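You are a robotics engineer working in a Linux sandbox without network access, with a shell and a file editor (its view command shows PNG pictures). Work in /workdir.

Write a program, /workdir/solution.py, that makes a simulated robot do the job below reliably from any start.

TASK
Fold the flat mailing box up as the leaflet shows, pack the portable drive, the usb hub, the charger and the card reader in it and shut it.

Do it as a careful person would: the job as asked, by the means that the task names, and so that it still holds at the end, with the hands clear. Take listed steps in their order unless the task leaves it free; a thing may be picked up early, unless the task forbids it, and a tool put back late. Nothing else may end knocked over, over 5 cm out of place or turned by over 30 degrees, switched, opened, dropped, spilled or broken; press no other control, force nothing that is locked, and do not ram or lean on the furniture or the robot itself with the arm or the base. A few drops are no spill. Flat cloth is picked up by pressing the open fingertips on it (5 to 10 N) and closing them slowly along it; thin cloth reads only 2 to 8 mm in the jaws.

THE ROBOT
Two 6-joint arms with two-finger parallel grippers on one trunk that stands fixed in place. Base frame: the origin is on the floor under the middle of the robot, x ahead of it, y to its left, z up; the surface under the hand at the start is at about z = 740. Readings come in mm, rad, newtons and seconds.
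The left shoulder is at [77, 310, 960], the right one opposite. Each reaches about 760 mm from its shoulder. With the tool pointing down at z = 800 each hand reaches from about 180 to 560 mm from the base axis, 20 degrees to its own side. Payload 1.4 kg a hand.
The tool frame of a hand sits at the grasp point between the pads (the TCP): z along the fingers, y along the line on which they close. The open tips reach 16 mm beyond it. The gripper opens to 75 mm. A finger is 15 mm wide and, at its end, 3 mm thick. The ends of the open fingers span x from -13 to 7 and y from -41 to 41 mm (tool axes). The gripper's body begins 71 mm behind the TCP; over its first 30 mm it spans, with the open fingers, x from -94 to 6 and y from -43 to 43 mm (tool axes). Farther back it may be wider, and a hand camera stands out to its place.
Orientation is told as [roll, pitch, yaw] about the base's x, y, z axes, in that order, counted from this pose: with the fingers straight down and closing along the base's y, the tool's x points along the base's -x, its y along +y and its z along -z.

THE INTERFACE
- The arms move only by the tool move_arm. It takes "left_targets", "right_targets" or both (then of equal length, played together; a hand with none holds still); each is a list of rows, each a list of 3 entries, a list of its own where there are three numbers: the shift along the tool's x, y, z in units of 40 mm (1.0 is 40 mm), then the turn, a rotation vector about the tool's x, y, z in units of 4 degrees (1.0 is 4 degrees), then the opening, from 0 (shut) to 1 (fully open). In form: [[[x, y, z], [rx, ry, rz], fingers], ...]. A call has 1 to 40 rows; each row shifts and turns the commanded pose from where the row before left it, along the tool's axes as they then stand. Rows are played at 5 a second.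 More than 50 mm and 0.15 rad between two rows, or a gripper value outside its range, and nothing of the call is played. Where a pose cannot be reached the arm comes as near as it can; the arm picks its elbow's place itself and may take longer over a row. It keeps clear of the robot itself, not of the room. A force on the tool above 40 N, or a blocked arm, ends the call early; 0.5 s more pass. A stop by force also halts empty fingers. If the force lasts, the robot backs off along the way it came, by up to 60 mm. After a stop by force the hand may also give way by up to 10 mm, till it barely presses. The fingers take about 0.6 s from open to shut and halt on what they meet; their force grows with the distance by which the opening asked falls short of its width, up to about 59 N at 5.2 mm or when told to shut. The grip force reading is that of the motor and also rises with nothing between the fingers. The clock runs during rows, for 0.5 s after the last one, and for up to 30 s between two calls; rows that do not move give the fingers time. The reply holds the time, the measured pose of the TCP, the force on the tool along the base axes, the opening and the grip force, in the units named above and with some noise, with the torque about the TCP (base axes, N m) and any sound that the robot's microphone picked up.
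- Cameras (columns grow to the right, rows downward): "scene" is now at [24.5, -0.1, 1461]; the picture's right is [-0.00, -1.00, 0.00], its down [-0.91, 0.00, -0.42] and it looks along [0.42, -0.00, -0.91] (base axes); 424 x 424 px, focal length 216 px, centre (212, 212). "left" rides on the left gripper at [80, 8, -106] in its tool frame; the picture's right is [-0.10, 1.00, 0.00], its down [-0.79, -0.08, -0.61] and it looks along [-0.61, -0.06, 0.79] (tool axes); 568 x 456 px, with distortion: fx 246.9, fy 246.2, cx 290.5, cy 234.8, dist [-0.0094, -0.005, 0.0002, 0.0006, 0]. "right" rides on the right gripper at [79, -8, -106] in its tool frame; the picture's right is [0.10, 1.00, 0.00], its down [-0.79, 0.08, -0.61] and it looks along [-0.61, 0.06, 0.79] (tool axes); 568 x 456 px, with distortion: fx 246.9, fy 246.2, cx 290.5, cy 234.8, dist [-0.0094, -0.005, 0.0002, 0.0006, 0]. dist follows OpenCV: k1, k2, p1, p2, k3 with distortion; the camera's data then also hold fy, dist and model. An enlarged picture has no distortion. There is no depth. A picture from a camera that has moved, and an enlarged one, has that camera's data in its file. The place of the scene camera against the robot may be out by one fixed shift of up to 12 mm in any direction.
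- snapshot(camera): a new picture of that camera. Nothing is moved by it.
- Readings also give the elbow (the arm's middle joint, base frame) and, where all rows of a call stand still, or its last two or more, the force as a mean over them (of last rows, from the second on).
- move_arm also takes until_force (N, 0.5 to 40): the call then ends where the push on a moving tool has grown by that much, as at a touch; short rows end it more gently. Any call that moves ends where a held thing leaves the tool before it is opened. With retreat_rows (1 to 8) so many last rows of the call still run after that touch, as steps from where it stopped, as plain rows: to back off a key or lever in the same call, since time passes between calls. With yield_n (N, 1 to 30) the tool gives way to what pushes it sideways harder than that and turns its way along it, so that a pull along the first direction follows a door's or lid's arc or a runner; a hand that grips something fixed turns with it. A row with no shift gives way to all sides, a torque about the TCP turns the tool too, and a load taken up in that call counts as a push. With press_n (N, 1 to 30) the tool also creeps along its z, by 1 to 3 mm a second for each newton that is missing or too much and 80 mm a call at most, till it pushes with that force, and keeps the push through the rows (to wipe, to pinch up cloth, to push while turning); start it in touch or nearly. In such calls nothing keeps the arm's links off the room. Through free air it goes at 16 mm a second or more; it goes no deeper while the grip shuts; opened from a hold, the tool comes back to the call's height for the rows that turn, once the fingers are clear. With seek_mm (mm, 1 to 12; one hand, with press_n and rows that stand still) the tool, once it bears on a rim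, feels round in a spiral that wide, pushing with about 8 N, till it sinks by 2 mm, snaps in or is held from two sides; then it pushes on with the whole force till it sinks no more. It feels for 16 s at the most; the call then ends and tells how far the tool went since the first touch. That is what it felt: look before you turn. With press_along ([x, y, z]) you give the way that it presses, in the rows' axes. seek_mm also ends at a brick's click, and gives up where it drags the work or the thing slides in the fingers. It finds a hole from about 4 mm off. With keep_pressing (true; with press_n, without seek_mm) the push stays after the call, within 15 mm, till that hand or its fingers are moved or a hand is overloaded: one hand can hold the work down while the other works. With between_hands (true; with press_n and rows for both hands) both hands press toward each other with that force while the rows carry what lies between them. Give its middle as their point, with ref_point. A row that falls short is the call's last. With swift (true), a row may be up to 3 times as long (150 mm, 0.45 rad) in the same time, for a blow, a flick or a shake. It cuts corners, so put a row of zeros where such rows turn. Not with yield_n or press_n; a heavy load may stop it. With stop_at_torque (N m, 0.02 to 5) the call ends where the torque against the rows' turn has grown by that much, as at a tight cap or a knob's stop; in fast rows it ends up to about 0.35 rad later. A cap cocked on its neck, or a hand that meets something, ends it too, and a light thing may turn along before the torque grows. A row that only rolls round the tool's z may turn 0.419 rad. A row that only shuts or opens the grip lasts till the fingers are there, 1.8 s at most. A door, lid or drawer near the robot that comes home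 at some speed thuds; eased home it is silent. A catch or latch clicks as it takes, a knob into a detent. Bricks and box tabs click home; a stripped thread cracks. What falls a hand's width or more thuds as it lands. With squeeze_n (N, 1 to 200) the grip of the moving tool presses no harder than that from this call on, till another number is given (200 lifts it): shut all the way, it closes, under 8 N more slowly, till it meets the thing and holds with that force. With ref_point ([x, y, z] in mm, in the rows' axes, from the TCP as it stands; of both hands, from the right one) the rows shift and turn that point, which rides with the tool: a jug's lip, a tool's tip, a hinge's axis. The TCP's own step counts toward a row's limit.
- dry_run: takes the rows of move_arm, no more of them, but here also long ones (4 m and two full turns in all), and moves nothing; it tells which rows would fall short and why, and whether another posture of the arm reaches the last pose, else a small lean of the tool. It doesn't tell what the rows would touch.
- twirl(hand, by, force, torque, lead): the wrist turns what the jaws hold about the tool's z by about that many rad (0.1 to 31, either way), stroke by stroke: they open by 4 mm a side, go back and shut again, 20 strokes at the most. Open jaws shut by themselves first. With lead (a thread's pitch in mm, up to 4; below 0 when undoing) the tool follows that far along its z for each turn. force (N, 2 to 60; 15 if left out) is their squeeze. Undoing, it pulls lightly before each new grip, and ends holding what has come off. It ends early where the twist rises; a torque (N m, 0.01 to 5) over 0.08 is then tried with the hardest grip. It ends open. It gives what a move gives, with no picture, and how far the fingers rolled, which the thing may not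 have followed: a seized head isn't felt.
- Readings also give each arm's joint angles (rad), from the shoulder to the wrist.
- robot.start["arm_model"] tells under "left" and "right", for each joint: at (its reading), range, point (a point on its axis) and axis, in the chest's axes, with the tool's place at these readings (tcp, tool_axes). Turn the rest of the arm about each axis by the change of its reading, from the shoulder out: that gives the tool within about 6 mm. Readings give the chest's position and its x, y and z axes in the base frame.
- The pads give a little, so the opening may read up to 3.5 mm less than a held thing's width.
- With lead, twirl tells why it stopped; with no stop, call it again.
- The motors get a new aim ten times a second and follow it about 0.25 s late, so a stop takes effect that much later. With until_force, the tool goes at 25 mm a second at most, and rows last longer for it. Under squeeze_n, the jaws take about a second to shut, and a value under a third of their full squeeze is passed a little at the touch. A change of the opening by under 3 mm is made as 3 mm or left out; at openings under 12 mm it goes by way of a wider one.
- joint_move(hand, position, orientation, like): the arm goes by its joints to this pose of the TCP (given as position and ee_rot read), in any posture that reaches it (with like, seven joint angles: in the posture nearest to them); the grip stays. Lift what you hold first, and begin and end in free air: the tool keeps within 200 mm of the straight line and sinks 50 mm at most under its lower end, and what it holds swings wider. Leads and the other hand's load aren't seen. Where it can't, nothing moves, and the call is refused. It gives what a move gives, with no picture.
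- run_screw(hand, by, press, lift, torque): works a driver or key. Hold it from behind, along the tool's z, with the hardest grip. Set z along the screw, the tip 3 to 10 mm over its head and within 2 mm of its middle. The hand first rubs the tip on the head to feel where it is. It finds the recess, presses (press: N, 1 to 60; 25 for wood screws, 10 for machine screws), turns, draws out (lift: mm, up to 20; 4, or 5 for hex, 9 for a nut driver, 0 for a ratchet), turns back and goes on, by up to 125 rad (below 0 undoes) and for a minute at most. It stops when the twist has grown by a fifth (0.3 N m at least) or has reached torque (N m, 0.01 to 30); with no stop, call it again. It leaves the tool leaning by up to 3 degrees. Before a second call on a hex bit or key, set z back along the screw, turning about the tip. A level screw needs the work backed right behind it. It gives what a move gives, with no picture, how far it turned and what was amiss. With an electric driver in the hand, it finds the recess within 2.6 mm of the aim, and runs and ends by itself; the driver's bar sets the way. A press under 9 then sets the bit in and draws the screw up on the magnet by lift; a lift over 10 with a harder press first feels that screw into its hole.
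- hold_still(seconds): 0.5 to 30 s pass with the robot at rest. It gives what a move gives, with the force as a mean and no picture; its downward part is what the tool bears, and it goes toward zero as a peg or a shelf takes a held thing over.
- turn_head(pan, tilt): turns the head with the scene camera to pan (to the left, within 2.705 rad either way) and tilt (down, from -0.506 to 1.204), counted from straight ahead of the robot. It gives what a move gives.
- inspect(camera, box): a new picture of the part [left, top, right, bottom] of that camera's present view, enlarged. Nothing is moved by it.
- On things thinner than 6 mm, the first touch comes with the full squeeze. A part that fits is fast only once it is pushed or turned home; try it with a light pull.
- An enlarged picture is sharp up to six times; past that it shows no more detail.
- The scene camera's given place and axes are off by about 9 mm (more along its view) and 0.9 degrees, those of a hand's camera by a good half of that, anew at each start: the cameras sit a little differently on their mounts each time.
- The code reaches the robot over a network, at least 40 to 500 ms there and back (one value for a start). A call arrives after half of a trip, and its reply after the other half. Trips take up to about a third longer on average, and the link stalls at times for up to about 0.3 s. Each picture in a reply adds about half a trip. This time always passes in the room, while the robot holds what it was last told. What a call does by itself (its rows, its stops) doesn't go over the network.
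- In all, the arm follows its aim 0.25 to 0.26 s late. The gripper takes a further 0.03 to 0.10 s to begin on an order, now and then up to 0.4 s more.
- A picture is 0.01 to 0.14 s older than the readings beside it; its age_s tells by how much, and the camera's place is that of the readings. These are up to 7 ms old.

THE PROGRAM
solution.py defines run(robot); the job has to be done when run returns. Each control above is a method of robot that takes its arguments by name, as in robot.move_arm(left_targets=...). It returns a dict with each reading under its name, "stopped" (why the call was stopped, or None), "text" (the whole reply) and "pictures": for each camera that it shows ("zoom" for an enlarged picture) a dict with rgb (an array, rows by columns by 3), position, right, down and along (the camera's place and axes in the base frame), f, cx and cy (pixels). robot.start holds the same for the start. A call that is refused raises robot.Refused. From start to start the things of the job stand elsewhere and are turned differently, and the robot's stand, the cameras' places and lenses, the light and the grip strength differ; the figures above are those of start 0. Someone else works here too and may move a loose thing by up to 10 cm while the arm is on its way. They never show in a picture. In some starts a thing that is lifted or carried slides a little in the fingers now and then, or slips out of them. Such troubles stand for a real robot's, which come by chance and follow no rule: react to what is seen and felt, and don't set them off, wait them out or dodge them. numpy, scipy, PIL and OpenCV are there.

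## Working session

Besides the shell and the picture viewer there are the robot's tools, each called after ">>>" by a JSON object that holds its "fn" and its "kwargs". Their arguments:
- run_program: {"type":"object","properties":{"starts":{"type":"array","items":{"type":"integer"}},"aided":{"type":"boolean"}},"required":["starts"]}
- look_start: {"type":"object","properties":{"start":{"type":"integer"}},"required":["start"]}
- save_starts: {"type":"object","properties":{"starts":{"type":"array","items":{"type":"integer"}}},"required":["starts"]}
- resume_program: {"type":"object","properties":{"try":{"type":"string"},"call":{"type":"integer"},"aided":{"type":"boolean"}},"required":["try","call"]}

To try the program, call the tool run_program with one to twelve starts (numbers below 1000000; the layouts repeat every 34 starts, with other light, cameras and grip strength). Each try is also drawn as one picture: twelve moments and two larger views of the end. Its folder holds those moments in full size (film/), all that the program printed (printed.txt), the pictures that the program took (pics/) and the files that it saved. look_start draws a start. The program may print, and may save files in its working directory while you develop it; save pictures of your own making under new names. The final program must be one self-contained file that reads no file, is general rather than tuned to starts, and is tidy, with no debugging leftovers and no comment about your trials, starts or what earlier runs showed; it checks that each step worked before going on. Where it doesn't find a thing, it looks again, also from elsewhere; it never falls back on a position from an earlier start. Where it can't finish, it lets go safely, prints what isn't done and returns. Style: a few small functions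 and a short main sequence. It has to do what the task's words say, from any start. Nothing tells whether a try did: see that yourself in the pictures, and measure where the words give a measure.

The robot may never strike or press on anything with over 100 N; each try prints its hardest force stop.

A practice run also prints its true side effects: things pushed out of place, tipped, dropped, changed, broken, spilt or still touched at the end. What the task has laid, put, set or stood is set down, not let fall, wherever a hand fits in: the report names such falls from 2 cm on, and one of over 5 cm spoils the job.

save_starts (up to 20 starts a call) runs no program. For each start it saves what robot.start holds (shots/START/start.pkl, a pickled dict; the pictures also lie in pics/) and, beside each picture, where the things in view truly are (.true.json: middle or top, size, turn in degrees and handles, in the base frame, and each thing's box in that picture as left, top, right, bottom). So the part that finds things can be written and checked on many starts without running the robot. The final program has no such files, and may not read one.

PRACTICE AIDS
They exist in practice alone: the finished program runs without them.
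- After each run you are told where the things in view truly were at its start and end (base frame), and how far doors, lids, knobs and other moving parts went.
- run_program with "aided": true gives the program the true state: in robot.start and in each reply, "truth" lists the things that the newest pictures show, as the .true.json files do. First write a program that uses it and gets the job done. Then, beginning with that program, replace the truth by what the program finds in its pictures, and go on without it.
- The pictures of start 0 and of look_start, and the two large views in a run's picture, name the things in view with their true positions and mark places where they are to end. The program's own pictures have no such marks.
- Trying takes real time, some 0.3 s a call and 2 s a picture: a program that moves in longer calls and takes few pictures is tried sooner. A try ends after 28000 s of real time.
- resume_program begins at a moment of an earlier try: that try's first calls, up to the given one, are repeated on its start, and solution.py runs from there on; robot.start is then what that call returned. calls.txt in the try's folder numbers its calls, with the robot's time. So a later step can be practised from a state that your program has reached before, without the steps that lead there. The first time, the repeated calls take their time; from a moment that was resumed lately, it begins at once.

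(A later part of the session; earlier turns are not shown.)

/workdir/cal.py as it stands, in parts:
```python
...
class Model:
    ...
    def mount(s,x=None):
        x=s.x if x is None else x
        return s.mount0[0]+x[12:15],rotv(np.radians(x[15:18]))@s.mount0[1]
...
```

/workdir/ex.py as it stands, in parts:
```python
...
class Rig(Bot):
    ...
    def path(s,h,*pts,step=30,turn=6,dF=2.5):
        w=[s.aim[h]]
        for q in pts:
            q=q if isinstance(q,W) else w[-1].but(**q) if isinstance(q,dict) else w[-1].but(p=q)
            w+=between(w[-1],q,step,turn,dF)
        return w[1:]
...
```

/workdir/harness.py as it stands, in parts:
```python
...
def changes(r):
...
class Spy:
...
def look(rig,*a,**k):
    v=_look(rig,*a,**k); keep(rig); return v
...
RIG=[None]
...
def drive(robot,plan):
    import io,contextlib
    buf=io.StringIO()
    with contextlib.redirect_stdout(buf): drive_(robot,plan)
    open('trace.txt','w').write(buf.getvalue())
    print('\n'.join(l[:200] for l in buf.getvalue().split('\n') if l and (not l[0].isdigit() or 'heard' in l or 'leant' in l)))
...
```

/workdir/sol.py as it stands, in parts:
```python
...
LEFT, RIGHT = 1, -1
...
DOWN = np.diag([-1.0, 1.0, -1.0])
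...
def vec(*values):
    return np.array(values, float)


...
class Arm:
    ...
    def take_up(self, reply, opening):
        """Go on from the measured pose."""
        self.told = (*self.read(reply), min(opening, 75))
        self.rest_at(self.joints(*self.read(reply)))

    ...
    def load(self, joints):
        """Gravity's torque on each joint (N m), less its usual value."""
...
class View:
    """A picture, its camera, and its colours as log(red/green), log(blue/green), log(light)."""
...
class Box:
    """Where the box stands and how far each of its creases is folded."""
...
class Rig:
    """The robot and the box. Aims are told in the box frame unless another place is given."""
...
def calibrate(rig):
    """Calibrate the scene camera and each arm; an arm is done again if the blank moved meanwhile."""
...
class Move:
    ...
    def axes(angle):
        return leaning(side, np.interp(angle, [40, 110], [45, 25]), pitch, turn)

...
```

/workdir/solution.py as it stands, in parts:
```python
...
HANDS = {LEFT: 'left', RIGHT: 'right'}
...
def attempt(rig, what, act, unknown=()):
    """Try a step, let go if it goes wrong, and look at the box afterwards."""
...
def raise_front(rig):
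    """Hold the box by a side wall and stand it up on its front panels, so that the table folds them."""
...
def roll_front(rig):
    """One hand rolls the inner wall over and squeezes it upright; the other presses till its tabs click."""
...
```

```bash
cd /workdir && ls runs/103_start11/pics | grep -v json | tr '\n' ' '; cat mont.py; sed -n 300,330p runs/103_start11/calls.txt | tr '\n' ';'; ls runs/103_start11/film
```

```text
000_left.png 000_right.png 000_scene.png 003_scene.png 004_zoom.png 005_zoom.png 009_left.png 013_left.png 016_left.png 020_left.png 024_left.png 027_left.png 031_left.png 034_left.png 038_left.png 041_left.png 045_left.png 048_left.png 052_left.png 055_left.png 059_left.png 063_left.png 066_left.png 070_left.png 073_left.png 077_left.png 081_left.png 084_left.png 087_zoom.png 090_right.png 094_right.png 098_right.png 101_right.png 105_right.png 108_right.png 112_right.png 115_right.png 119_right.png 122_right.png 126_right.png 129_right.png 133_right.png 136_right.png 139_right.png 143_right.png 146_right.png 150_right.png 153_right.png 156_right.png 160_right.png 163_right.png 166_zoom.png 167_zoom.png 168_zoom.png 169_zoom.png 170_zoom.png 171_zoom.png 172_zoom.png 173_zoom.png 174_zoom.png 175_zoom.png 176_zoom.png 202_zoom.png 203_zoom.png 204_zoom.png 205_zoom.png 206_zoom.png 207_zoom.png 223_zoom.png 224_zoom.png 225_zoom.png 226_zoom.png 227_zoom.png 228_zoom.png 254_zoom.png 255_zoom.png 256_zoom.png 257_zoom.png 258_zoom.png 259_zoom.png 303_zoom.png 339_zoom.png 350_zoom.png 412_zoom.png 446_zoom.png 447_zoom.png 448_zoom.png 449_zoom.png 450_zoom.png 451_zoom.png 466_zoom.png 475_zoom.png 483_zoom.png 491_zoom.png import sys, cv2, numpy as np
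def mont(files, out, cols=3, size=None):
    ims=[cv2.imread(f) if isinstance(f,str) else f for f in files]
    if size: ims=[cv2.resize(i,(size,int(size*i.shape[0]/i.shape[1])),interpolation=cv2.INTER_AREA if size<i.shape[1] else cv2.INTER_CUBIC) for i in ims]
    h=max(i.shape[0] for i in ims); w=max(i.shape[1] for i in ims)
    rows=(len(ims)+cols-1)//cols
    M=np.zeros((rows*h,cols*w,3),np.uint8)
    for k,i in enumerate(ims):
        r,c=divmod(k,cols); M[r*h:r*h+i.shape[0],c*w:c*w+i.shape[1]]=i
        if isinstance(files[k],str):
            cv2.putText(M,files[k].split('/')[-1][:-4],(c*w+2,r*h+12),cv2.FONT_HERSHEY_SIMPLEX,0.45,(0,255,255),1)
    cv2.imwrite(out,M)
if __name__=='__main__':
    out=sys.argv[1]; cols=int(sys.argv[2]); size=int(sys.argv[3])
    mont(sys.argv[4:],out,cols,size or None)
300 443.7 s move_arm;301 443.7 s inspect;302 447.3 s move_arm;303 448.2 s move_arm;304 449.4 s move_arm;305 450.2 s move_arm;306 452.8 s move_arm;307 455.8 s move_arm;308 460.3 s move_arm;309 462.3 s move_arm;310 465.5 s move_arm;311 465.5 s inspect;312 469.0 s move_arm;313 469.9 s move_arm;314 471.9 s move_arm;315 476.3 s move_arm;316 477.2 s move_arm;317 478.8 s move_arm;318 480.8 s move_arm;319 482.2 s move_arm;320 483.4 s move_arm;321 484.5 s move_arm;322 485.5 s move_arm;323 486.5 s move_arm;324 487.3 s move_arm;325 488.2 s move_arm;326 489.2 s move_arm;327 490.2 s move_arm;328 491.0 s move_arm;329 491.7 s move_arm;330 492.7 s move_arm;00_0s.png
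01_22s.png
02_59s.png
03_84s.png
04_117s.png
05_148s.png
06_219s.png
07_279s.png
08_355s.png
09_449s.png
10_620s.png
11_689s.png
```

```bash
cd /workdir && cat src/c_see.py
```

```text
# ------------------------------------------------------------------------------------ pictures

CARD_HUE = 0.105


class View:
    """A picture, its camera, and its colours as log(red/green), log(blue/green), log(light)."""

    def __init__(self, picture):
        self.picture = picture
        left, _, right = np.linalg.svd(vec(picture['right'], picture['down'], picture['along']).T)
        self.camera = vec(*picture['position']), left @ right
        rgb = cv2.GaussianBlur(picture['rgb'].astype(np.float32), (0, 0), 0.8) + 1
        self.light = rgb.mean(2)
        self.colour = np.log(np.dstack([rgb[..., 0] / rgb[..., 1], rgb[..., 2] / rgb[..., 1], self.light]))

    def pose_in(self, p, axes):
        return axes.T @ (self.camera[0] - p), axes.T @ self.camera[1]

    def project(self, points, camera=None):
        at, axes = camera or self.camera
        local, picture = (points - at) @ axes, self.picture
        x, y = (local[..., k] / np.maximum(local[..., 2], 1) for k in (0, 1))
        if 'dist' in picture:
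            k1, k2, p1, p2, k3 = picture['dist']
            r2 = np.minimum(x * x + y * y, 4)
            bulge = 1 + k1 * r2 + k2 * r2 ** 2 + k3 * r2 ** 3
            x, y = (x * bulge + 2 * p1 * x * y + p2 * (r2 + 2 * x * x),
                    y * bulge + p1 * (r2 + 2 * y * y) + 2 * p2 * x * y)
        return np.stack([picture['cx'] + picture['f'] * x - 0.5,
                         picture['cy'] + picture.get('fy', picture['f']) * y - 0.5], -1)

    @cached_property
    def table_colour(self):
        grid = np.stack(np.meshgrid(np.arange(270, 640, 6), np.arange(-280, 280, 6), [TABLE]), -1)
        pixels = self.project(grid.reshape(-1, 3))
        colours = np.stack([sample(self.colour[..., k], pixels) for k in range(3)], -1)
        if np.isnan(colours).mean() > 0.96:
            colours = self.colour[::6, ::6].reshape(-1, 3)
        colours = colours[colours[:, 2] > np.nanpercentile(colours[:, 2], 95) - 0.8]
        colours = colours[colours[:, 1] < np.percentile(colours[:, 1], 40) + 0.13]
        near = abs(colours[:, 0] - np.percentile(colours[:, 0], 20)) < 0.03
        return np.median(colours[near], 0).astype(np.float32)

    @cached_property
    def tones(self):
        return self.colour - self.table_colour

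    def cover(self, solids, shape, scale=1):
        """Mask of the pixels that convex solids (given by their corners) cover."""
        mask = np.zeros(shape, np.uint8)
        pixels = np.int32(np.round(((self.project(np.concatenate(solids)) + 0.5) * scale - 0.5) * 16))
        for corners in np.split(pixels, np.cumsum([len(solid) for solid in solids])[:-1]):
            cv2.fillConvexPoly(mask, cv2.convexHull(corners), 1, cv2.LINE_8, 4)
        return mask


def sample(image, pixels, outside=np.nan):
    return map_coordinates(image, [pixels[..., 1], pixels[..., 0]], order=1, cval=outside)


def masked_sum(image, mask):
    return cv2.mean(image, mask)[0] * cv2.countNonZero(mask)


def match(likeness, mask, ring=7):
    """How well a mask fits a map of likeness (1 for, -1 against), near its rim: 1 at best."""
    disc = np.ones((2 * ring + 1,) * 2, np.uint8)
    inner, outer = mask - cv2.erode(mask, disc), cv2.dilate(mask, disc) - mask
    return (cv2.mean(likeness, inner)[0] - cv2.mean(likeness, outer)[0]) / 2


CELL = 4
GRID = np.stack(np.meshgrid(np.arange(0, 950, CELL), np.arange(-550, 550, CELL), [TABLE], indexing='ij'), -1)[:, :, 0]


def from_above(view, image, height=0, outside=-1):
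    """An image of a view, laid out on the grid of the table."""
    return np.float32(sample(image, view.project(GRID + height * UP), outside))


def grid_mask(outline, origin=GRID[0, 0], shape=GRID.shape[:2]):
    corners = np.round((outline[:, :2] - origin[:2])[:, ::-1] / CELL * 16)
    return cv2.fillPoly(np.zeros(shape, np.uint8), [np.int32(corners)], 1, shift=4)


def stamp(outline, yaw):
    """Mask of a turned outline, with its origin in the middle."""
    half = int(np.linalg.norm(outline, axis=1).max() / CELL) + 7
    return grid_mask(outline @ rot(UP, yaw)[:2, :2].T, -CELL * vec(half, half), (2 * half + 1,) * 2)


def search_table(likeness, outline, yaws):
    """Yield the places on the grid where an outline fits a map of likeness, the best first."""
    scores, disc = [], np.ones((9, 9), np.uint8)
    for yaw in yaws:
        mask = stamp(outline, yaw)
        inner, outer = mask - cv2.erode(mask, disc), cv2.dilate(mask, disc) - mask
        pattern = np.float32((mask / mask.sum() + inner / inner.sum()) / 4 - outer / outer.sum() / 2)
        scores.append(cv2.filter2D(likeness, -1, pattern, borderType=cv2.BORDER_REPLICATE))
    scores = np.array(scores)
    while True:
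        turn, row, column = np.unravel_index(scores.argmax(), scores.shape)
        yield vec(*GRID[row, column, :2], yaws[turn])
        scores[:, np.linalg.norm(GRID - GRID[row, column], axis=-1) < 70] = -1


def card_map(view):
    """1 where a picture shows card, -1 where it shows table, 0 where it shows something else."""
    hue, blue, light = np.moveaxis(view.tones, -1, 0)
    plain = (light > -1.1) & (hue < 0.36) & (hue > -0.2) & ((blue < 0.1) | (light > -0.4) & (hue < 0.04))
    return np.float32(np.clip((hue / CARD_HUE - 0.5) * 3, -1, 1) * plain)


def dark_lines(view):
    """0 to 1: how much a pixel looks like the dark cut edge of corrugated card."""
    light = view.colour[..., 2]
    ridge = cv2.morphologyEx(light, cv2.MORPH_BLACKHAT, np.ones((7, 7), np.uint8))
    return np.clip(cv2.GaussianBlur(ridge, (0, 0), 1.0) / 0.3, 0, 1)


# ------------------------------------------------------------------------------------ the box

def mirrored(half):
    return half + [(u, -v) for u, v in reversed(half)]


def make_panels():
    """Name: (parent, a point of the crease, the way it points when flat, outline)."""
    panels = {
        'base': (None, (0, 0), U, mirrored([(71.6, 101.6), (-71.6, 101.6)])),
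        'front': ('base', (-71.6, 0), -U, mirrored([(-71.6, 102), (-116.6, 102)])),
        'top': ('front', (-116.6, 0), -U, mirrored([(-116.6, 98.5), (-123.3, 98.5)])),
        'inner': ('top', (-123.3, 0), -U, mirrored([(-123.3, 98.5), (-165.5, 96)])),
        'back': ('base', (71.6, 0), U, mirrored([(71.6, 101.5), (117, 101.5)])),
        'lid': ('back', (117, 0), U, mirrored([(117, 98), (251, 98)])),
        'tuck': ('lid', (251, 0), U, mirrored([(251, 92), (289, 82)]))}
    sided = {
        'side': ('base', (0, 101.6), V, [(-68.2, 101.6), (-68.2, 146.7), (68.2, 146.7), (68.2, 101.6)]),
        'front ear': ('side', (-68.2, 0), -U,
                      [(-68.2, 103.5), (-127.5, 103.5), (-127.5, 134), (-108, 145), (-68.2, 145)]),
        'back ear': ('side', (68.2, 0), U, [(68.2, 104), (122, 105), (122, 135), (104, 145), (68.2, 145)]),
        'wing': ('lid', (0, 97), V, [(123, 97), (124, 102), (129.5, 109.5), (139, 118), (152, 127),
                                     (165, 134.5), (231, 134.5), (245, 97)])}
    for side, (name, (parent, point, out, outline)) in itertools.product(HANDS, sided.items()):
        panels[name, side] = ((parent, side) if parent == 'side' else parent, (point[0], side * point[1]),
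                              out * [1, side, 1], [(u, side * v) for u, v in outline])
    return {name: (parent, vec(*point, CARD / 2), np.cross(out, UP),
                   np.array([(u, v, CARD / 2) for u, v in outline]))
            for name, (parent, point, out, outline) in panels.items()}


PANELS = make_panels()
FOLD_LIMITS = dict(front=92, top=95, inner=110, back=92, lid=95, tuck=105)
# The left half of the flat blank's outline.
BLANK = [(289, 0), (289, 82), (251, 91.5), (251, 98), (245, 98), (231, 134.5), (165, 134.5), (152, 127),
         (139, 118), (129.5, 109.5), (124, 102), (123, 98), (122, 105), (122, 135), (104, 145), (69, 145),
         (69, 146.7), (-69, 146.7), (-69, 145), (-108, 145), (-127.5, 134), (-127.5, 103.5), (-118, 102.5),
         (-118, 98.5), (-165, 96), (-165, 0)]
# Corners of the cut edges that show as dark lines on a panel that stands.
CUT_EDGES = {'side': (1, 2), 'front ear': (2, 3, 4), 'back ear': (2, 3, 4), 'wing': (2, 3, 4, 5, 6, 7)}


def blank_outline(place):
    """Points along the flat blank's upper edge, and the outward normals there."""
    points, normals = [], []
    for start, end in zip(np.array(BLANK[:-1]), np.array(BLANK[1:])):
        length = norm(end - start)
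        if length >= 9:
            along = (end - start) / length
            for s, side in itertools.product(np.linspace(2.5, length - 2.5, int(length / 4)), HANDS):
                u, v = start + along * s
                points.append((u, side * v, CARD))
                normals.append((along[1], -side * along[0], 0))
    return placed(place, points), np.array(normals) @ frame(place)[1].T


def along_line(corners, spacing):
    return np.concatenate([np.linspace(a, b, int(norm(b - a) / spacing) + 2)[:-1]
                           for a, b in zip(corners[:-1], corners[1:])])


class Box:
    """Where the box stands and how far each of its creases is folded."""

    def __init__(self, place, folds=None):
        self.place = vec(*place)
        self.folds = dict.fromkeys(PANELS, 0.0) | (folds or {})

    def poses(self):
        """For each panel, the turn and shift that take it from the flat blank to the base frame."""
        poses = {None: frame(self.place)[::-1]}
        for name, (parent, point, axis, _) in PANELS.items():
            turned, shift = poses[parent]
            folded = turned @ rot(axis, self.folds[name])
            poses[name] = folded, shift + (turned - folded) @ point
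        return poses

    def solids(self, poses=None):
        poses, half = poses or self.poses(), UP * CARD / 2
        return [np.r_[outline + half, outline - half] @ poses[name][0].T + poses[name][1]
                for name, (_, _, _, outline) in PANELS.items()]

    def points(self):
        """Points all over the panels."""
        sheets = [along_line(np.r_[solid, solid[:1]][:len(solid) // 2 + 1] * k + (1 - k) * solid.mean(0), 7)
                  for solid in self.solids() for k in np.linspace(0.1, 1, 7)]
        return np.concatenate(sheets)

    def cut_edges(self, view, poses, names):
        """Pixels along those cut edges of the side walls and the panels named that face the camera."""
        pixels = [np.zeros((0, 2))]
        for name, edge in EDGE_POINTS.items():
            turned, shift = poses[name]
            points = edge @ turned.T + shift
            sight = view.camera[0] - points[0]
            if (name in names or name[0] == 'side') and abs(turned[:, 1] @ sight) > 0.6 * norm(sight):
                pixels.append(view.project(points))
        return np.concatenate(pixels)

    def fit(self, view, unknown=(), moved=False):
        """Fit the place, and the folds named unknown, to a picture; tell how well it fits."""
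        cards, lines = cv2.resize(card_map(view), None, fx=2, fy=2), dark_lines(view)
        names = list(unknown)

        def score(numbers):
            if any(angle > FOLD_LIMITS.get(name, 130) for name, angle in zip(names, numbers[3:])):
                return -np.inf
            box = Box(numbers[:3], self.folds | dict(zip(names, numbers[3:])))
            poses = box.poses()
            outline = masked_sum(cards, view.cover(box.solids(poses), cards.shape, 2))
            return outline + 25 * sample(lines, box.cut_edges(view, poses, names), 0).sum()

        def refined(angles):
            steps, halvings = (vec(32, 32, 12), 4) if moved else (vec(8, 8, 3), 2)
            numbers = np.r_[climb(lambda place: score(np.r_[place, angles]), self.place, steps, halvings)[0], angles]
            for k, name in enumerate(names, 3):
                tries = [np.r_[numbers[:k], angle, numbers[k + 1:]] for angle in range(-48 * ('ear' in name[0]), 121, 4)]
                numbers = max([numbers] + tries, key=score)
            return climb(score, numbers, [2, 2, 0.8] + [4] * len(names), 3)[0]

        expected = vec(*(self.folds[name] for name in names))
        sprung_back = [0.55 * expected] * ('lid' in names)
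        numbers = max(map(refined, [expected, *sprung_back]), key=score)
        self.place = numbers[:3]
        self.folds.update(zip(names, numbers[3:]))
        return match(cards, view.cover(self.solids(), cards.shape, 2), 12)


EDGE_POINTS = {(name, side): along_line(PANELS[name, side][3][list(corners)], 3)
               for name, corners in CUT_EDGES.items() for side in HANDS}


# ------------------------------------------------------------------------------------ the devices

def rectangle(length, width):
    return np.array(mirrored([(length / 2, width / 2), (-length / 2, width / 2)]))


@dataclass(frozen=True)
class Device:
    """A thing to pack: its size, its colour against the table's, and its place in the box."""
    name: str
    length: float
    width: float
    height: float
    tone: tuple
    slot: tuple

    def outline(self):
        return rectangle(self.length, self.width)

    def solid(self, place):
        return placed(place, [(*corner, z) for z in (0, self.height) for corner in self.outline()])

    def mask(self, *places):
        """The cells of the table's grid that it covers at a place, or on the straight way between two."""
        corners = np.concatenate([self.solid(place)[:4, :2] for place in places])
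        return grid_mask(cv2.convexHull(np.float32(corners))[:, 0]) > 0

    def points(self, place):
        across = [np.linspace(-size / 2, size / 2, int(size / 6) + 2) for size in (self.length, self.width)]
        return placed(place, np.stack(np.meshgrid(*across, (2, 9, self.height)), -1).reshape(-1, 3))

    def likeness(self, view):
        """1 where a picture has the device's colour and -1 where it has not."""
        tones, tone = (view.tones * (1, 1, 0.6))[..., :len(self.tone)], vec(*self.tone)
        share = tones @ tone / (tone @ tone)
        astray = np.linalg.norm(tones - share[..., None] * tone, axis=-1) / norm(tone)
        likeness = np.clip(6 * (share - 0.45), -1, 1) - np.clip(10 * (astray / np.maximum(share, 1) - 0.2), 0, 2)
        return np.float32(np.maximum(likeness, -1))

    def find(self, view, near=None):
        """Its place in a picture, searched for all over unless it is known nearly, and how well it fits."""
        likeness = self.likeness(view)
        fine = cv2.resize(likeness, None, fx=2, fy=2)

        def mask(place):
            return view.cover([self.solid(place)], fine.shape, 2)

        def fitted(start):
            place = climb(lambda place: masked_sum(fine, mask(place)), start, (4, 4, 6), 3)[0]
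            pixels = view.project(self.solid(place))
            is_whole = np.all((pixels > 5) & (pixels < np.subtract(likeness.shape[::-1], 5)))
            return place, match(fine, mask(place), 10) * (is_whole or near is not None)

        if near is not None:
            return fitted(near)
        likely = search_table(from_above(view, likeness, self.height), self.outline(), range(0, 180, 15))
        return max(map(fitted, itertools.islice(likely, 3)), key=lambda found: found[1])


DEVICES = (Device('portable drive', 84, 54, 17, (-0.08, 0.21, -0.55), (26, 39)),
           Device('usb hub', 86, 32, 18, (0.83, 0.14), (-31, 39)),
           Device('charger', 52, 40, 20, (-0.84, 0.2), (31, -50)),
           Device('card reader', 66, 40, 16, (0.49, -0.53), (-25, -48)))
```

```bash
cd /workdir && grep -n inspect runs/103_start11/calls.txt | awk '{print $1,$2}' | tail -22 | tr '\n' ';'; P=runs/103_start11/pics; python3 mont.py tmp/m.png 3 420 $P/254_zoom.png $P/303_zoom.png $P/339_zoom.png $P/350_zoom.png $P/412_zoom.png $P/446_zoom.png
```

```text
198:198 255.6;199:199 255.9;222:222 298.1;223:223 298.6;224:224 299.0;225:225 299.3;226:226 299.7;227:227 300.0;268:268 372.7;301:301 443.7;311:311 465.5;369:369 571.1;401:401 632.5;402:402 632.9;403:403 633.2;404:404 633.6;405:405 633.9;406:406 634.3;421:421 648.5;429:429 661.4;437:437 674.1;445:445 686.5;
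```

View /workdir/tmp/m.png

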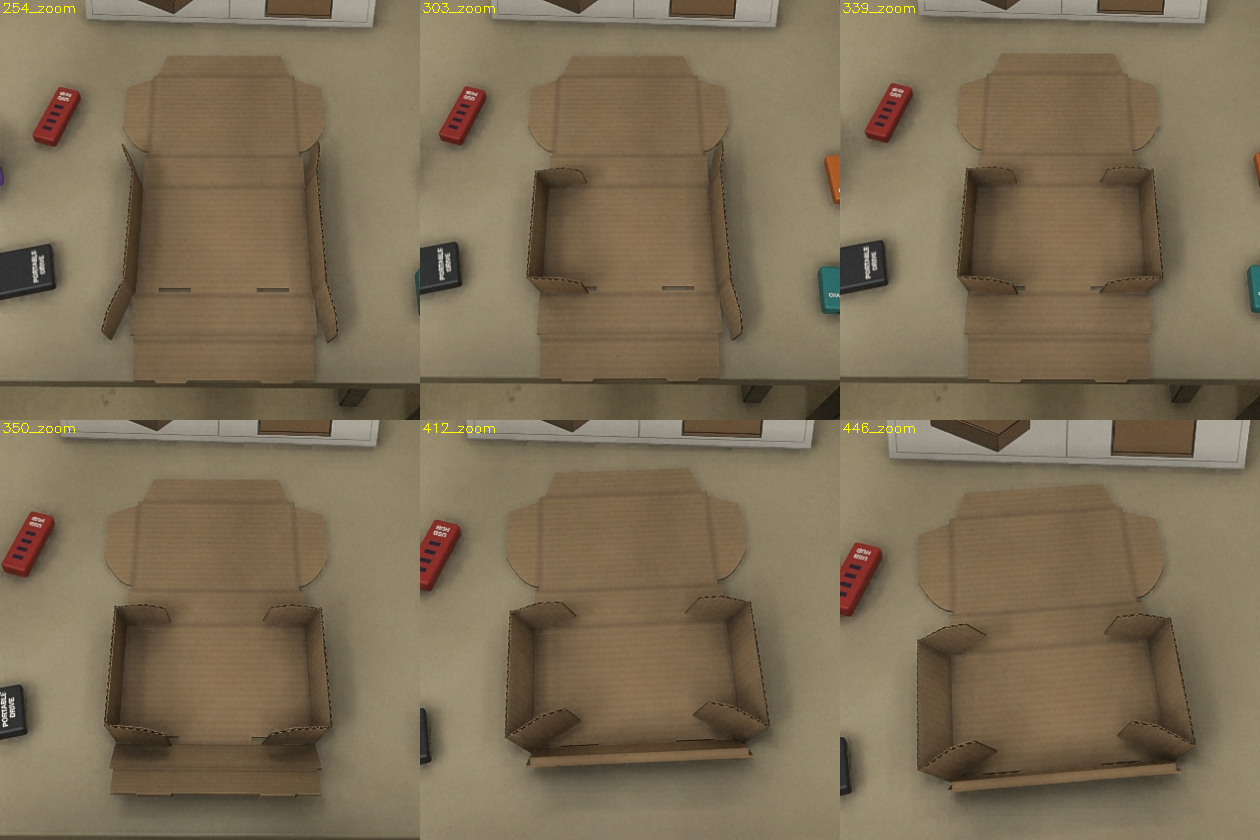

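```bash
cd /workdir && ls runs/103_start14/pics | grep -v json | tail -n +55 | tr '\n' ' '; grep -n -E "inspect|snapshot|joint_move" runs/103_start14/calls.txt | awk '{print $1,$2,substr($4,1,4)}' | cut -d: -f2 | tail -n +52 | tr '\n' ';'
```

```text
170_zoom.png 171_zoom.png 173_zoom.png 174_zoom.png 175_zoom.png 176_zoom.png 177_zoom.png 178_zoom.png 181_left.png 189_zoom.png 190_zoom.png 191_zoom.png 192_zoom.png 193_zoom.png 194_zoom.png 197_right.png 204_zoom.png 205_zoom.png 206_zoom.png 207_zoom.png 208_zoom.png 209_zoom.png 213_left.png 222_zoom.png 223_zoom.png 224_zoom.png 225_zoom.png 226_zoom.png 227_zoom.png 245_zoom.png 246_zoom.png 247_zoom.png 248_zoom.png 249_zoom.png 250_zoom.png 259_zoom.png 260_zoom.png 261_zoom.png 262_zoom.png 263_zoom.png 264_zoom.png 282_zoom.png 283_zoom.png 284_zoom.png 285_zoom.png 287_zoom.png 288_zoom.png 324_zoom.png 360_zoom.png 370_zoom.png 442_zoom.png 443_zoom.png 444_zoom.png 445_zoom.png 446_zoom.png 447_zoom.png 462_zoom.png 463_zoom.png 464_zoom.png 465_zoom.png 466_zoom.png 467_zoom.png 470_left.png 484_zoom.png 485_zoom.png 486_zoom.png 488_zoom.png 489_zoom.png 490_zoom.png 493_left.png 498_zoom.png 499_zoom.png 500_zoom.png 501_zoom.png 502_zoom.png 503_zoom.png 506_left.png 511_zoom.png 512_zoom.png 513_zoom.png 514_zoom.png 515_zoom.png 516_zoom.png 520_left.png 529_zoom.png 530_zoom.png 531_zoom.png 532_zoom.png 533_zoom.png 534_zoom.png 537_right.png 552_zoom.png 553_zoom.png 554_zoom.png 555_zoom.png 556_zoom.png 557_zoom.png 560_right.png 574_zoom.png 575_zoom.png 576_zoom.png 577_zoom.png 578_zoom.png 579_zoom.png 582_left.png 589_zoom.png 590_zoom.png 591_zoom.png 592_zoom.png 593_zoom.png 594_zoom.png 597_left.png 606_zoom.png 607_zoom.png 608_zoom.png 609_zoom.png 610_zoom.png 611_zoom.png 614_left.png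 623_zoom.png 624_zoom.png 625_zoom.png 626_zoom.png 630_left.png 634_left.png 638_right.png 640_zoom.png 641_zoom.png 644_left.png 653_zoom.png 654_zoom.png 655_zoom.png 656_zoom.png 659_left.png 664_left.png 668_right.png 670_zoom.png 671_zoom.png 674_left.png 680_zoom.png 681_zoom.png 682_zoom.png 683_zoom.png 686_left.png 690_left.png 695_right.png 697_zoom.png 698_zoom.png 701_left.png 710_zoom.png 711_zoom.png 712_zoom.png 713_zoom.png 716_left.png 720_left.png 724_right.png 726_zoom.png 727_zoom.png 144 200.6 insp;145 201.1 insp;146 201.6 insp;147 202.0 insp;148 202.6 insp;149 203.2 insp;150 203.7 insp;151 204.2 insp;154 210.9 snap;160 224.0 insp;161 224.4 insp;162 225.0 insp;163 225.5 insp;164 226.0 insp;165 226.5 insp;168 233.2 snap;174 246.3 insp;175 246.7 insp;176 247.1 insp;177 247.7 insp;178 248.2 insp;179 248.6 insp;182 254.8 snap;187 265.3 join;188 266.1 join;190 270.4 insp;191 270.8 insp;192 271.2 insp;193 271.6 insp;194 272.1 insp;195 272.6 insp;211 316.0 insp;212 316.6 insp;213 317.1 insp;214 317.6 insp;215 318.1 insp;216 318.6 insp;224 331.6 insp;225 331.9 insp;226 332.5 insp;227 333.2 insp;228 333.6 insp;229 334.0 insp;245 377.2 insp;246 377.7 insp;247 378.3 insp;248 378.8 insp;249 379.3 insp;250 379.8 insp;283 456.1 insp;316 534.3 insp;326 557.7 insp;394 666.6 insp;395 667.0 insp;396 667.4 insp;397 667.9 insp;398 668.3 insp;399 668.8 insp;413 701.2 insp;414 701.9 insp;415 702.4 insp;416 702.9 insp;417 703.4 insp;418 703.9 insp;421 708.4 snap;435 730.5 insp;436 730.9 insp;437 731.4 insp;438 731.8 insp;439 732.3 insp;440 732.8 insp;443 738.0 snap;445 741.3 join;446 742.2 join;448 746.5 insp;449 746.8 insp;450 747.4 insp;451 748.0 insp;452 748.5 insp;453 749.0 insp;456 754.2 snap;458 757.6 join;459 758.5 join;461 762.9 insp;462 763.2 insp;463 763.7 insp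;464 764.1 insp;465 764.5 insp;466 765.0 insp;469 770.1 snap;475 777.9 join;476 778.8 join;478 782.4 insp;479 782.7 insp;480 783.1 insp;481 783.5 insp;482 783.9 insp;483 784.3 insp;486 789.9 snap;500 813.2 insp;501 813.5 insp;502 813.9 insp;503 814.4 insp;504 814.8 insp;505 815.2 insp;508 820.0 snap;522 842.4 insp;523 842.7 insp;524 843.1 insp;525 843.5 insp;526 843.9 insp;527 844.3 insp;530 848.8 snap;536 861.5 insp;537 861.8 insp;538 862.2 insp;539 862.6 insp;540 863.0 insp;541 863.5 insp;544 868.4 snap;550 876.2 join;551 877.1 join;553 880.8 insp;554 881.1 insp;555 881.6 insp;556 882.1 insp;557 882.5 insp;558 883.0 insp;561 888.0 snap;567 896.1 join;568 897.0 join;570 900.6 insp;571 901.0 insp;572 901.4 insp;573 901.8 insp;576 906.6 snap;580 914.0 snap;584 921.4 snap;586 925.0 insp;587 925.5 insp;590 930.5 snap;596 938.7 join;597 939.6 join;599 943.0 insp;600 943.4 insp;601 944.0 insp;602 944.6 insp;605 949.2 snap;609 956.8 snap;613 964.3 snap;615 968.2 insp;616 968.7 insp;619 975.1 snap;625 988.7 insp;626 989.1 insp;627 989.6 insp;628 990.2 insp;631 994.7 snap;635 1002.2 snap;639 1009.6 snap;641 1013.5 insp;642 1014.0 insp;645 1019.1 snap;651 1027.3 join;652 1028.2 join;654 1031.6 insp;655 1031.9 insp;656 1032.4 insp;657 1032.9 insp;660 1037.5 snap;664 1045.1 snap;668 1052.5 snap;670 1056.5 insp;671 1057.0 insp;672 1058.1 join;673 1059.0 join;
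```

```bash
cd /workdir && P=runs/103_start14/pics; python3 mont.py tmp/m.png 3 420 $P/173_zoom.png $P/190_zoom.png $P/205_zoom.png $P/213_left.png $P/223_zoom.png $P/246_zoom.png $P/463_zoom.png $P/493_left.png $P/582_left.png; sed -n 178,190p runs/103_start14/calls.txt | tr '\n' ';'
```

```text
178 248.2 s inspect;179 248.6 s inspect;180 253.4 s move_arm;181 254.6 s hold_still;182 254.8 s snapshot;183 256.4 s move_arm;184 258.1 s move_arm;185 262.1 s move_arm;186 264.4 s move_arm;187 265.3 s joint_move;188 266.1 s joint_move;189 270.2 s move_arm;190 270.4 s inspect;
```

View /workdir/tmp/m.png

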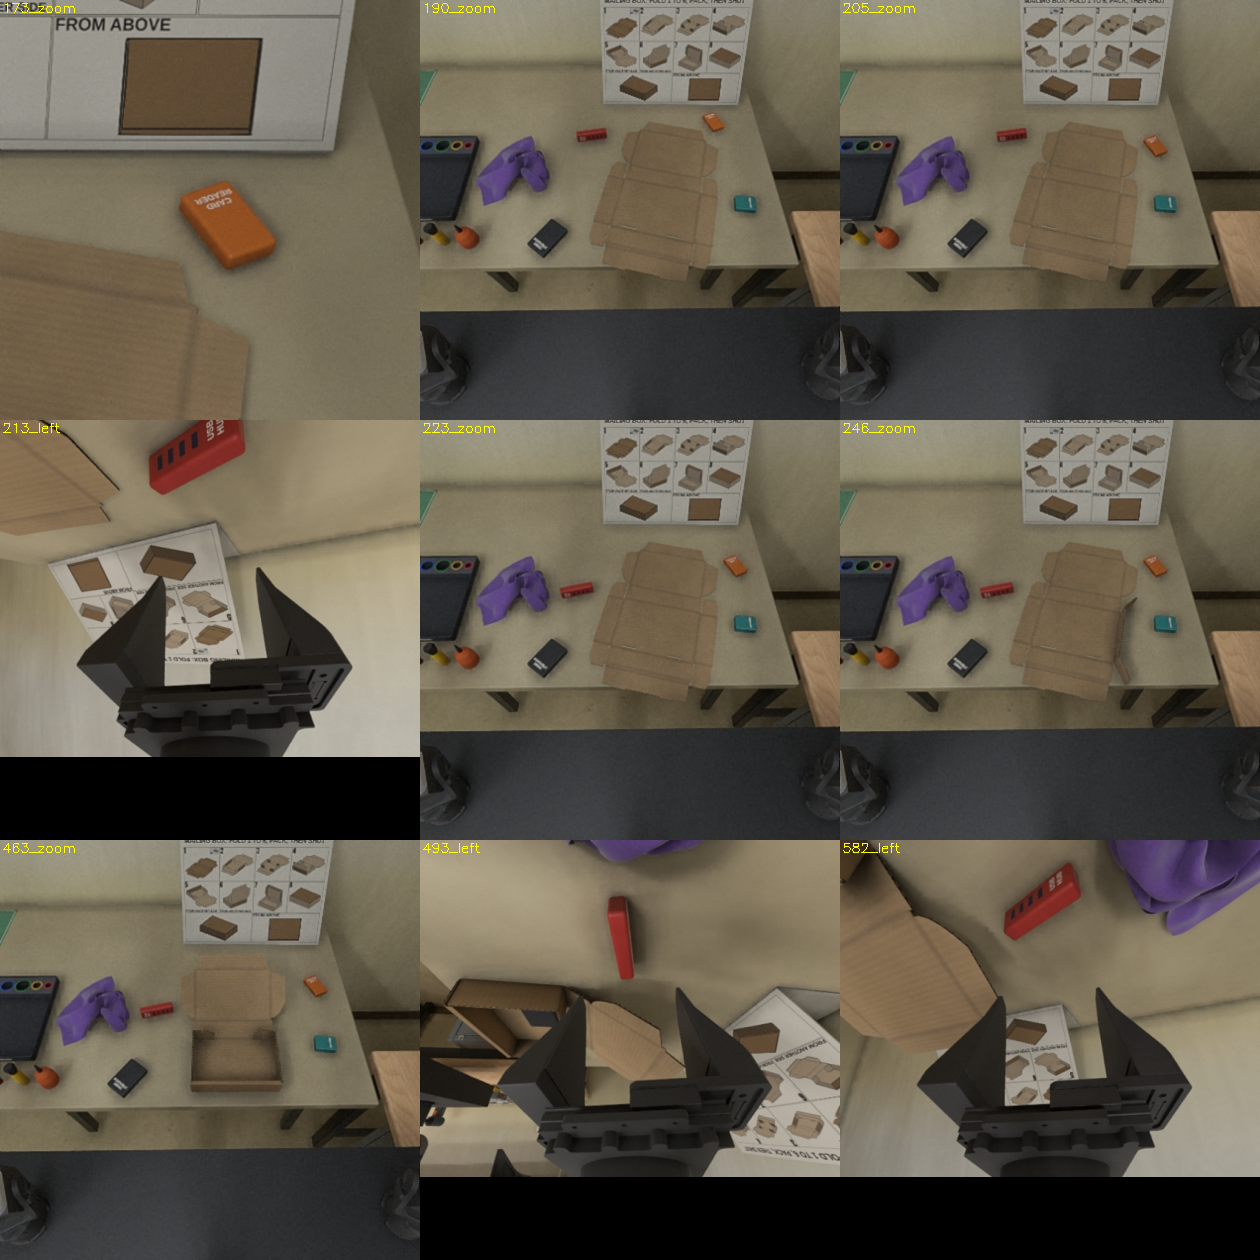

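```bash
cd /workdir && cat src/e_calibrate.py; cat runs/103_start11/pics/009_left.json; cat runs/103_start11/pics/350_zoom.json; ls shots | tr '\n' ' '
```

```text
# ------------------------------------------------------------------------------------ calibration
# The flat blank is a pattern of known shape. The scene camera and both hand cameras are matched to
# its outline, which ties the arms, the cameras and the table together.

def find_edges(view, pixels, normals, reach):
    """How far along each normal the card ends, and how clear that edge is."""
    steps = np.arange(-reach - 4, reach + 4.01, 0.5)
    lines, across = pixels[:, None] + normals[:, None] * steps[:, None], normals[:, None, ::-1] * [1, -1]
    hue = np.mean([sample(view.colour[..., 0], lines + across * k) for k in (-1.5, 0, 1.5)], 0)
    drop = convolve1d(np.nan_to_num(hue), np.r_[-np.ones(6), 0, np.ones(6)] / 6, axis=1)
    light = sample(view.light, lines, 0)
    even = minimum_filter1d(light, 15) > np.maximum(0.6 * maximum_filter1d(light, 15), 45)
    drop = np.where(even & (abs(steps) <= reach) & (drop < 0.2), drop, 0)
    best = np.clip(np.argmax(drop * (1 - 0.3 * (steps / reach) ** 2), 1), 1, len(steps) - 2)
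    before, peak, after = (drop[np.arange(len(pixels)), best + k] for k in (-1, 0, 1))
    between = np.clip((before - after) / 2 / np.minimum(before - 2 * peak + after, -1e-9), -1, 1)
    return steps[best] + 0.5 * between * ((before > 0) & (after > 0)), peak


@dataclass
class Edges:
    """Points of the blank's outline, the pixels where a view shows them and the edge's normals there."""
    view: View
    points: np.ndarray
    pixels: np.ndarray
    normals: np.ndarray

    def misses(self, camera, points=None):
        shown = self.view.project(self.points if points is None else points, camera)
        return ((shown - self.pixels) * self.normals).sum(1)

    def only(self, keep):
        return Edges(self.view, self.points[keep], self.pixels[keep], self.normals[keep])


def match_blank(view, place, reaches):
    """Move a view's camera till the blank's outline lies on the picture's edges; give those edges."""
    points, outward = blank_outline(place)
    (at, axes), change = view.camera, np.zeros(6)

    def camera(change):
        return at + change[:3], rot(change[3:], 0.3) @ axes

    for reach in reaches:
        pixels = view.project(points)
        normals = (view.project(points + np.cross(UP, outward)) - pixels)[:, ::-1] * [1, -1]
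        normals /= np.linalg.norm(normals, axis=1)[:, None] + 1e-9
        normals *= np.sign(((view.project(points + outward) - pixels) * normals).sum(1))[:, None]
        offsets, clearness = find_edges(view, pixels, normals, reach)
        edges = Edges(view, points, pixels + normals * offsets[:, None], normals).only(clearness > 0.055)
        change = least_squares(lambda x: np.r_[edges.misses(camera(x)), x / 30], change,
                               loss='cauchy', f_scale=max(0.7, reach / 5)).x
        view.camera = camera(change)
    near = abs(edges.misses(view.camera)) < 1.2
    return edges.only(near) if near.sum() > max(90, 0.8 * len(near)) else None


def point_camera(view, place):
    """Turn a view's camera, by up to 13 degrees, till the blank's outline lies near the card's edges."""
    points, outward = (part[::3] for part in blank_outline(place))
    lit = cv2.erode(view.light, np.ones((5, 5))) > 50
    hue = np.where(lit, cv2.GaussianBlur(view.colour[..., 0], (0, 0), 2), np.nan)

    def score(camera):
        inner, outer = (sample(hue, view.project(points + k * outward, camera)) for k in (-9, 9))
        return np.where(inner - outer < 0.2, np.clip(inner - outer, -0.05, 0.1), 0).sum()

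    turns = itertools.product(np.arange(-13, 13.1, 1.3), np.arange(-13, 13.1, 1.3), range(-9, 10, 3))
    view.camera = max(((view.camera[0], view.camera[1] @ rot(turn)) for turn in turns), key=score)


def finger_end(side):
    return vec(6, 38.6 * side, 16)


def find_fingertip(view, mount, side):
    """The pixel where an open finger ends in its own camera's picture, or nan."""
    guess, root = (view.project(finger_end(side) + vec(0, 2.2 * side, -24) * k, mount) for k in (0, 1))
    along = (guess - root) / norm(guess - root)
    across = vec(-along[1], along[0])
    s, t = np.meshgrid(np.arange(-45, 28, 0.25), np.arange(-30, 30, 0.25), indexing='ij')
    red = cv2.GaussianBlur(np.float32(view.picture['rgb'][..., 0]), (0, 0), 0.5)
    patch = sample(red, guess + s[..., None] * along + t[..., None] * across)
    dark, bright = np.percentile(patch[:40], 15), np.median(patch[-100:])
    labels = cv2.connectedComponents(np.uint8(patch < (dark + bright) / 2))[1]
    finger = labels == np.bincount(labels[0], minlength=2)[1:].argmax() + 1
    width = finger.sum(1)
    end = np.nonzero(width >= 8)[0].max(initial=0)
    if bright < 1.7 * dark or not 40 <= end <= len(width) - 8 or width[end - 20] > 50 or width[end - 39] > 70:
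        return vec(np.nan, np.nan)
    rows = slice(end - 14, end - 4)
    return guess + along * s[end, 0] + across * t[rows][finger[rows]].mean()


def fit_arm(arm, sights):
    """Find the errors of an arm that explain what its camera saw: the blank, and its own fingertips."""
    view, loads = sights[0][1].view, [arm.load(joints) for joints, _, _ in sights]
    tips = [tips for _, _, tips in sights if np.isfinite(tips).all()]

    def misses(errors):
        parts = [errors / ERROR_SIZE]
        for (joints, edges, _), load in zip(sights, loads):
            parts.append(edges.misses(arm.true_camera(joints, errors, load)) * 4.5 / len(edges.points) ** 0.5)
        if tips:
            ends = view.project(np.array([finger_end(side) for side in HANDS]), arm.true_mount(errors))
            parts.append((ends - np.median(tips, 0)).ravel() / 0.15)
        return np.concatenate(parts)

    fit = least_squares(misses, arm.errors, x_scale=ERROR_SIZE, max_nfev=12)
    arm.errors = fit.x
    return np.sqrt(2 * fit.cost / len(sights))


def viewing_poses(arm, place, chance):
    """Joint angles of varied poses over the table from which the hand's camera sees much of the blank."""
    points, poses = blank_outline(place)[0], []
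    while len(poses) < 22:
        p = chance.uniform((290, -120, TABLE + 85), (500, 120, TABLE + 140))
        yaw, pitch, roll = chance.uniform((-110, -25, -30), (110, 30, 30))
        axes = tool(0, pitch, yaw - 30 * arm.side) @ rot(U, roll)
        camera = p + axes @ arm.mount[0]
        x, y, z = ((points - camera) @ axes @ arm.mount[1]).T
        in_sight = np.sum((abs(x) < z) & (y < 0.25 * z) & (y > -0.85 * z))
        if (in_sight >= (170 if poses else 220) and camera[0] > 220 and (p + axes @ WRIST)[0] < 560
                and arm.can(Aim(p, axes, 75, at=np.zeros(3)), 0.2)):
            poses.append(arm.joints(p, axes))
    return poses[:1] + sorted(poses[1:], key=lambda joints: joints[5])


def calibrate_arm(rig, side, chance):
    arm, sights = rig.arms[side], []
    arm.errors = np.zeros(len(ERROR_SIZE))
    for joints in viewing_poses(arm, rig.box.place, chance):
        rig.swing_joints({side: (joints, 75)})
        view = rig.hand_view(side)
        if len(sights) < 2:
            point_camera(view, rig.box.place)
        edges = match_blank(view, rig.box.place, (20, 12, 6, 3))
        if edges:
            sights.append((rig.joints(side), edges, [find_fingertip(view, arm.mount, k) for k in HANDS]))
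            if len(sights) < 5:
                fit_arm(arm, sights)
    return len(sights) >= 14 and fit_arm(arm, sights) < 12


def locate_blank(rig):
    """Find the blank with the scene camera, turning the head if it has to."""
    for pan, tilt in ((0, 1.0), (0, 1.1), (0.2, 1.0), (-0.2, 1.0)):
        rig.robot.turn_head(pan=pan, tilt=tilt)
        view = rig.scene_view()
        place = next(search_table(from_above(view, card_map(view)), np.array(mirrored(BLANK)), range(-60, 61, 2)))
        view, rig.box = rig.scene_view(blank_outline(place)[0]), Box(place)
        at, axes = view.camera
        if rig.box.fit(view) > 0.4 and match_blank(view, rig.box.place, (10, 6, 3)):
            rig.scene_fix = view.camera[0] - at, view.camera[1] @ axes.T
            return
    raise GiveUp('finding the flat box')


def calibrate(rig):
    """Calibrate the scene camera and each arm; an arm is done again if the blank moved meanwhile."""
    locate_blank(rig)
    rig.look()
    chance = np.random.default_rng(2)
    for side in HANDS:
        for _ in range(3):
            before, good = rig.box.place, calibrate_arm(rig, side, chance)
            rig.look()
            if good and norm(rig.box.place - before) < 2:
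                break
        else:
            raise GiveUp(f'calibrating the {HANDS[side]} arm')
    middles = {arm: arm.joints(vec(360, 0, TABLE + 40), DOWN) for arm in rig.arms.values()}
    shift = np.mean([arm.chain(j)[0] - arm.true_pose(j)[0] for arm, j in middles.items()], 0) * [1, 1, 0]
    for arm in rig.arms.values():
        arm.errors[6:9] += shift
    rig.scene_fix = rig.scene_fix[0] + shift, rig.scene_fix[1]
    rig.box.place = rig.box.place + shift


{"position": [329.7, 158.3, 917.7], "right": [0.1586, 0.9007, -0.4045], "down": [0.6245, 0.2258, 0.7476], "along": [0.7647, -0.3712, -0.5267], "f": 246.9, "cx": 290.5, "cy": 234.8, "fy": 246.2, "dist": [-0.0094, -0.005, 0.0002, 0.0006, 0], "model": "radial", "age_s": 0.035}{"position": [36.9, -0.1, 1471.9], "right": [-0.0015, -1.0, 0.0], "down": [-0.8418, 0.0013, -0.5398], "along": [0.5398, -0.0008, -0.8418], "f": 751.4, "cx": 212.0, "cy": 168.7, "age_s": 0.036}0 1 10 11 12 13 14 15 16 17 18 19 2 3 4 5 6 7 8 9 
```

```bash
cd /workdir && cat > replay.py <<'EOF'
"""development only: rebuild the calibration of a plain run from its pictures"""
import sys,glob,json,pickle,re,copy
sys.path.insert(0,'/workdir')
import numpy as np, sol
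from sol import *
from PIL import Image
def pic(f):
    d=json.load(open(f[:-4]+'.json')); d['rgb']=np.array(Image.open(f).convert('RGB')); return d
class Replay:
    Refused=RuntimeError
    def __init__(s,run):
        s.files=[f for f in sorted(glob.glob(f'/workdir/runs/{run}/pics/*.png')) if '000_' not in f]; s.k=0
        n=int(run.split('start')[1]); s.start=pickle.load(open(f'/workdir/shots/{n}/start.pkl','rb')); s.state=dict(s.start,text='',stopped=None)
    def turn_head(s,**k): return s.state
    def move_arm(s,**k): return s.state
    def hold_still(s,**k):
        f=s.files[s.k]; name=f[:-4].split('_')[-1]; arm=s.rig.arms[LEFT if name=='left' else RIGHT]
        at,looks=View(pic(f)).camera; axes=looks@arm.mount[1].T; p=at-axes@arm.mount[0]
        s.state=dict(s.state); s.state[name+'_position']=p; s.state[name+'_ee_rot']=Rotation.from_matrix(axes@DOWN).as_euler('xyz'); return s.state
    def next(s,name):
        f=s.files[s.k]; s.k+=1; assert f.endswith(name+'.png'),(f,name); return {'pictures':{name:pic(f)}}
    def snapshot(s,camera): return s.next(camera)
    def inspect(s,camera,box): return s.next('zoom')
def rebuilt(run):
    r=Replay(run); rig=r.rig=Rig(r); calibrate(rig); return rig
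def restore(rig,robot,run,place,folds):
    st=pickle.load(open(f'/workdir/tmp/cal_{run}.pkl','rb'))
    rig.robot,rig.reply,rig.arms,rig.scene_fix,rig.clicks=robot,robot.start,st['arms'],st['scene_fix'],0
    for arm in rig.arms.values():
        arm.take_up(robot.start,robot.start[arm.name+'_opening'])
        home=vec(250,390*arm.side,985)
    rig.scene=View(st['pic']); rig.scene.camera=st['cam']; rig.box=Box(place,folds)
if __name__=='__main__':
    for run in sys.argv[1:]:
        rig=rebuilt(run); print(run,rig.box.place,[np.round(a.errors[:9],1) for a in rig.arms.values()])
        pickle.dump(dict(arms=rig.arms,scene_fix=rig.scene_fix,pic=rig.scene.picture,cam=rig.scene.camera),open(f'/workdir/tmp/cal_{run}.pkl','wb'))
EOF
time python3 replay.py 103_start11 103_start14
```

```text
103_start11 [447.83941524   5.98138557 -26.75      ] [array([-0.9, -1.2,  0.6,  3.2,  1.3,  3.3, 10.4,  6.8, -7.2]), array([-0.9,  0.4,  0.5,  4.6,  0.6,  3.8, 16.6,  9.6,  0.4])]
103_start14 [424.84395818 -57.45018102 -13.25      ] [array([ 0.4, -0.4,  1.2, -2.8,  0.7, -1.3, -7.6, -2.7,  3.3]), array([ 0.6,  0.4,  0.8, -1.1,  0.1, -4.1,  5.3, -3. ,  6.7])]
real	0m30.859s
user	0m32.468s
sys	0m0.629s
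```

```bash
cd /workdir && cat > tmp/p11.py <<'EOF'
import sys; sys.path.insert(0,'/workdir')
import harness
from harness import *
import replay
def begin(robot):
    rig=RIG[0]=Rig.__new__(Rig)
    replay.restore(rig,Spy(robot),'103_start11',(390,5,0),{('side',1):83,('side',-1):83}|{(e,s):90 for e in('front ear','back ear') for s in HANDS})
    return rig
harness.begin=begin
def plan(rig):
    print('start',changes(rig.robot.start))
    rig.look(*[(e,s) for e in('front ear','side') for s in HANDS])
    attempt(rig,'front',lambda:raise_front(rig),['front'])
    attempt(rig,'roll',lambda:roll_front(rig),['front'])
def run(robot): drive(robot,plan)
EOF
cp tmp/p11.py solution.py
```

```text
(no output)
```

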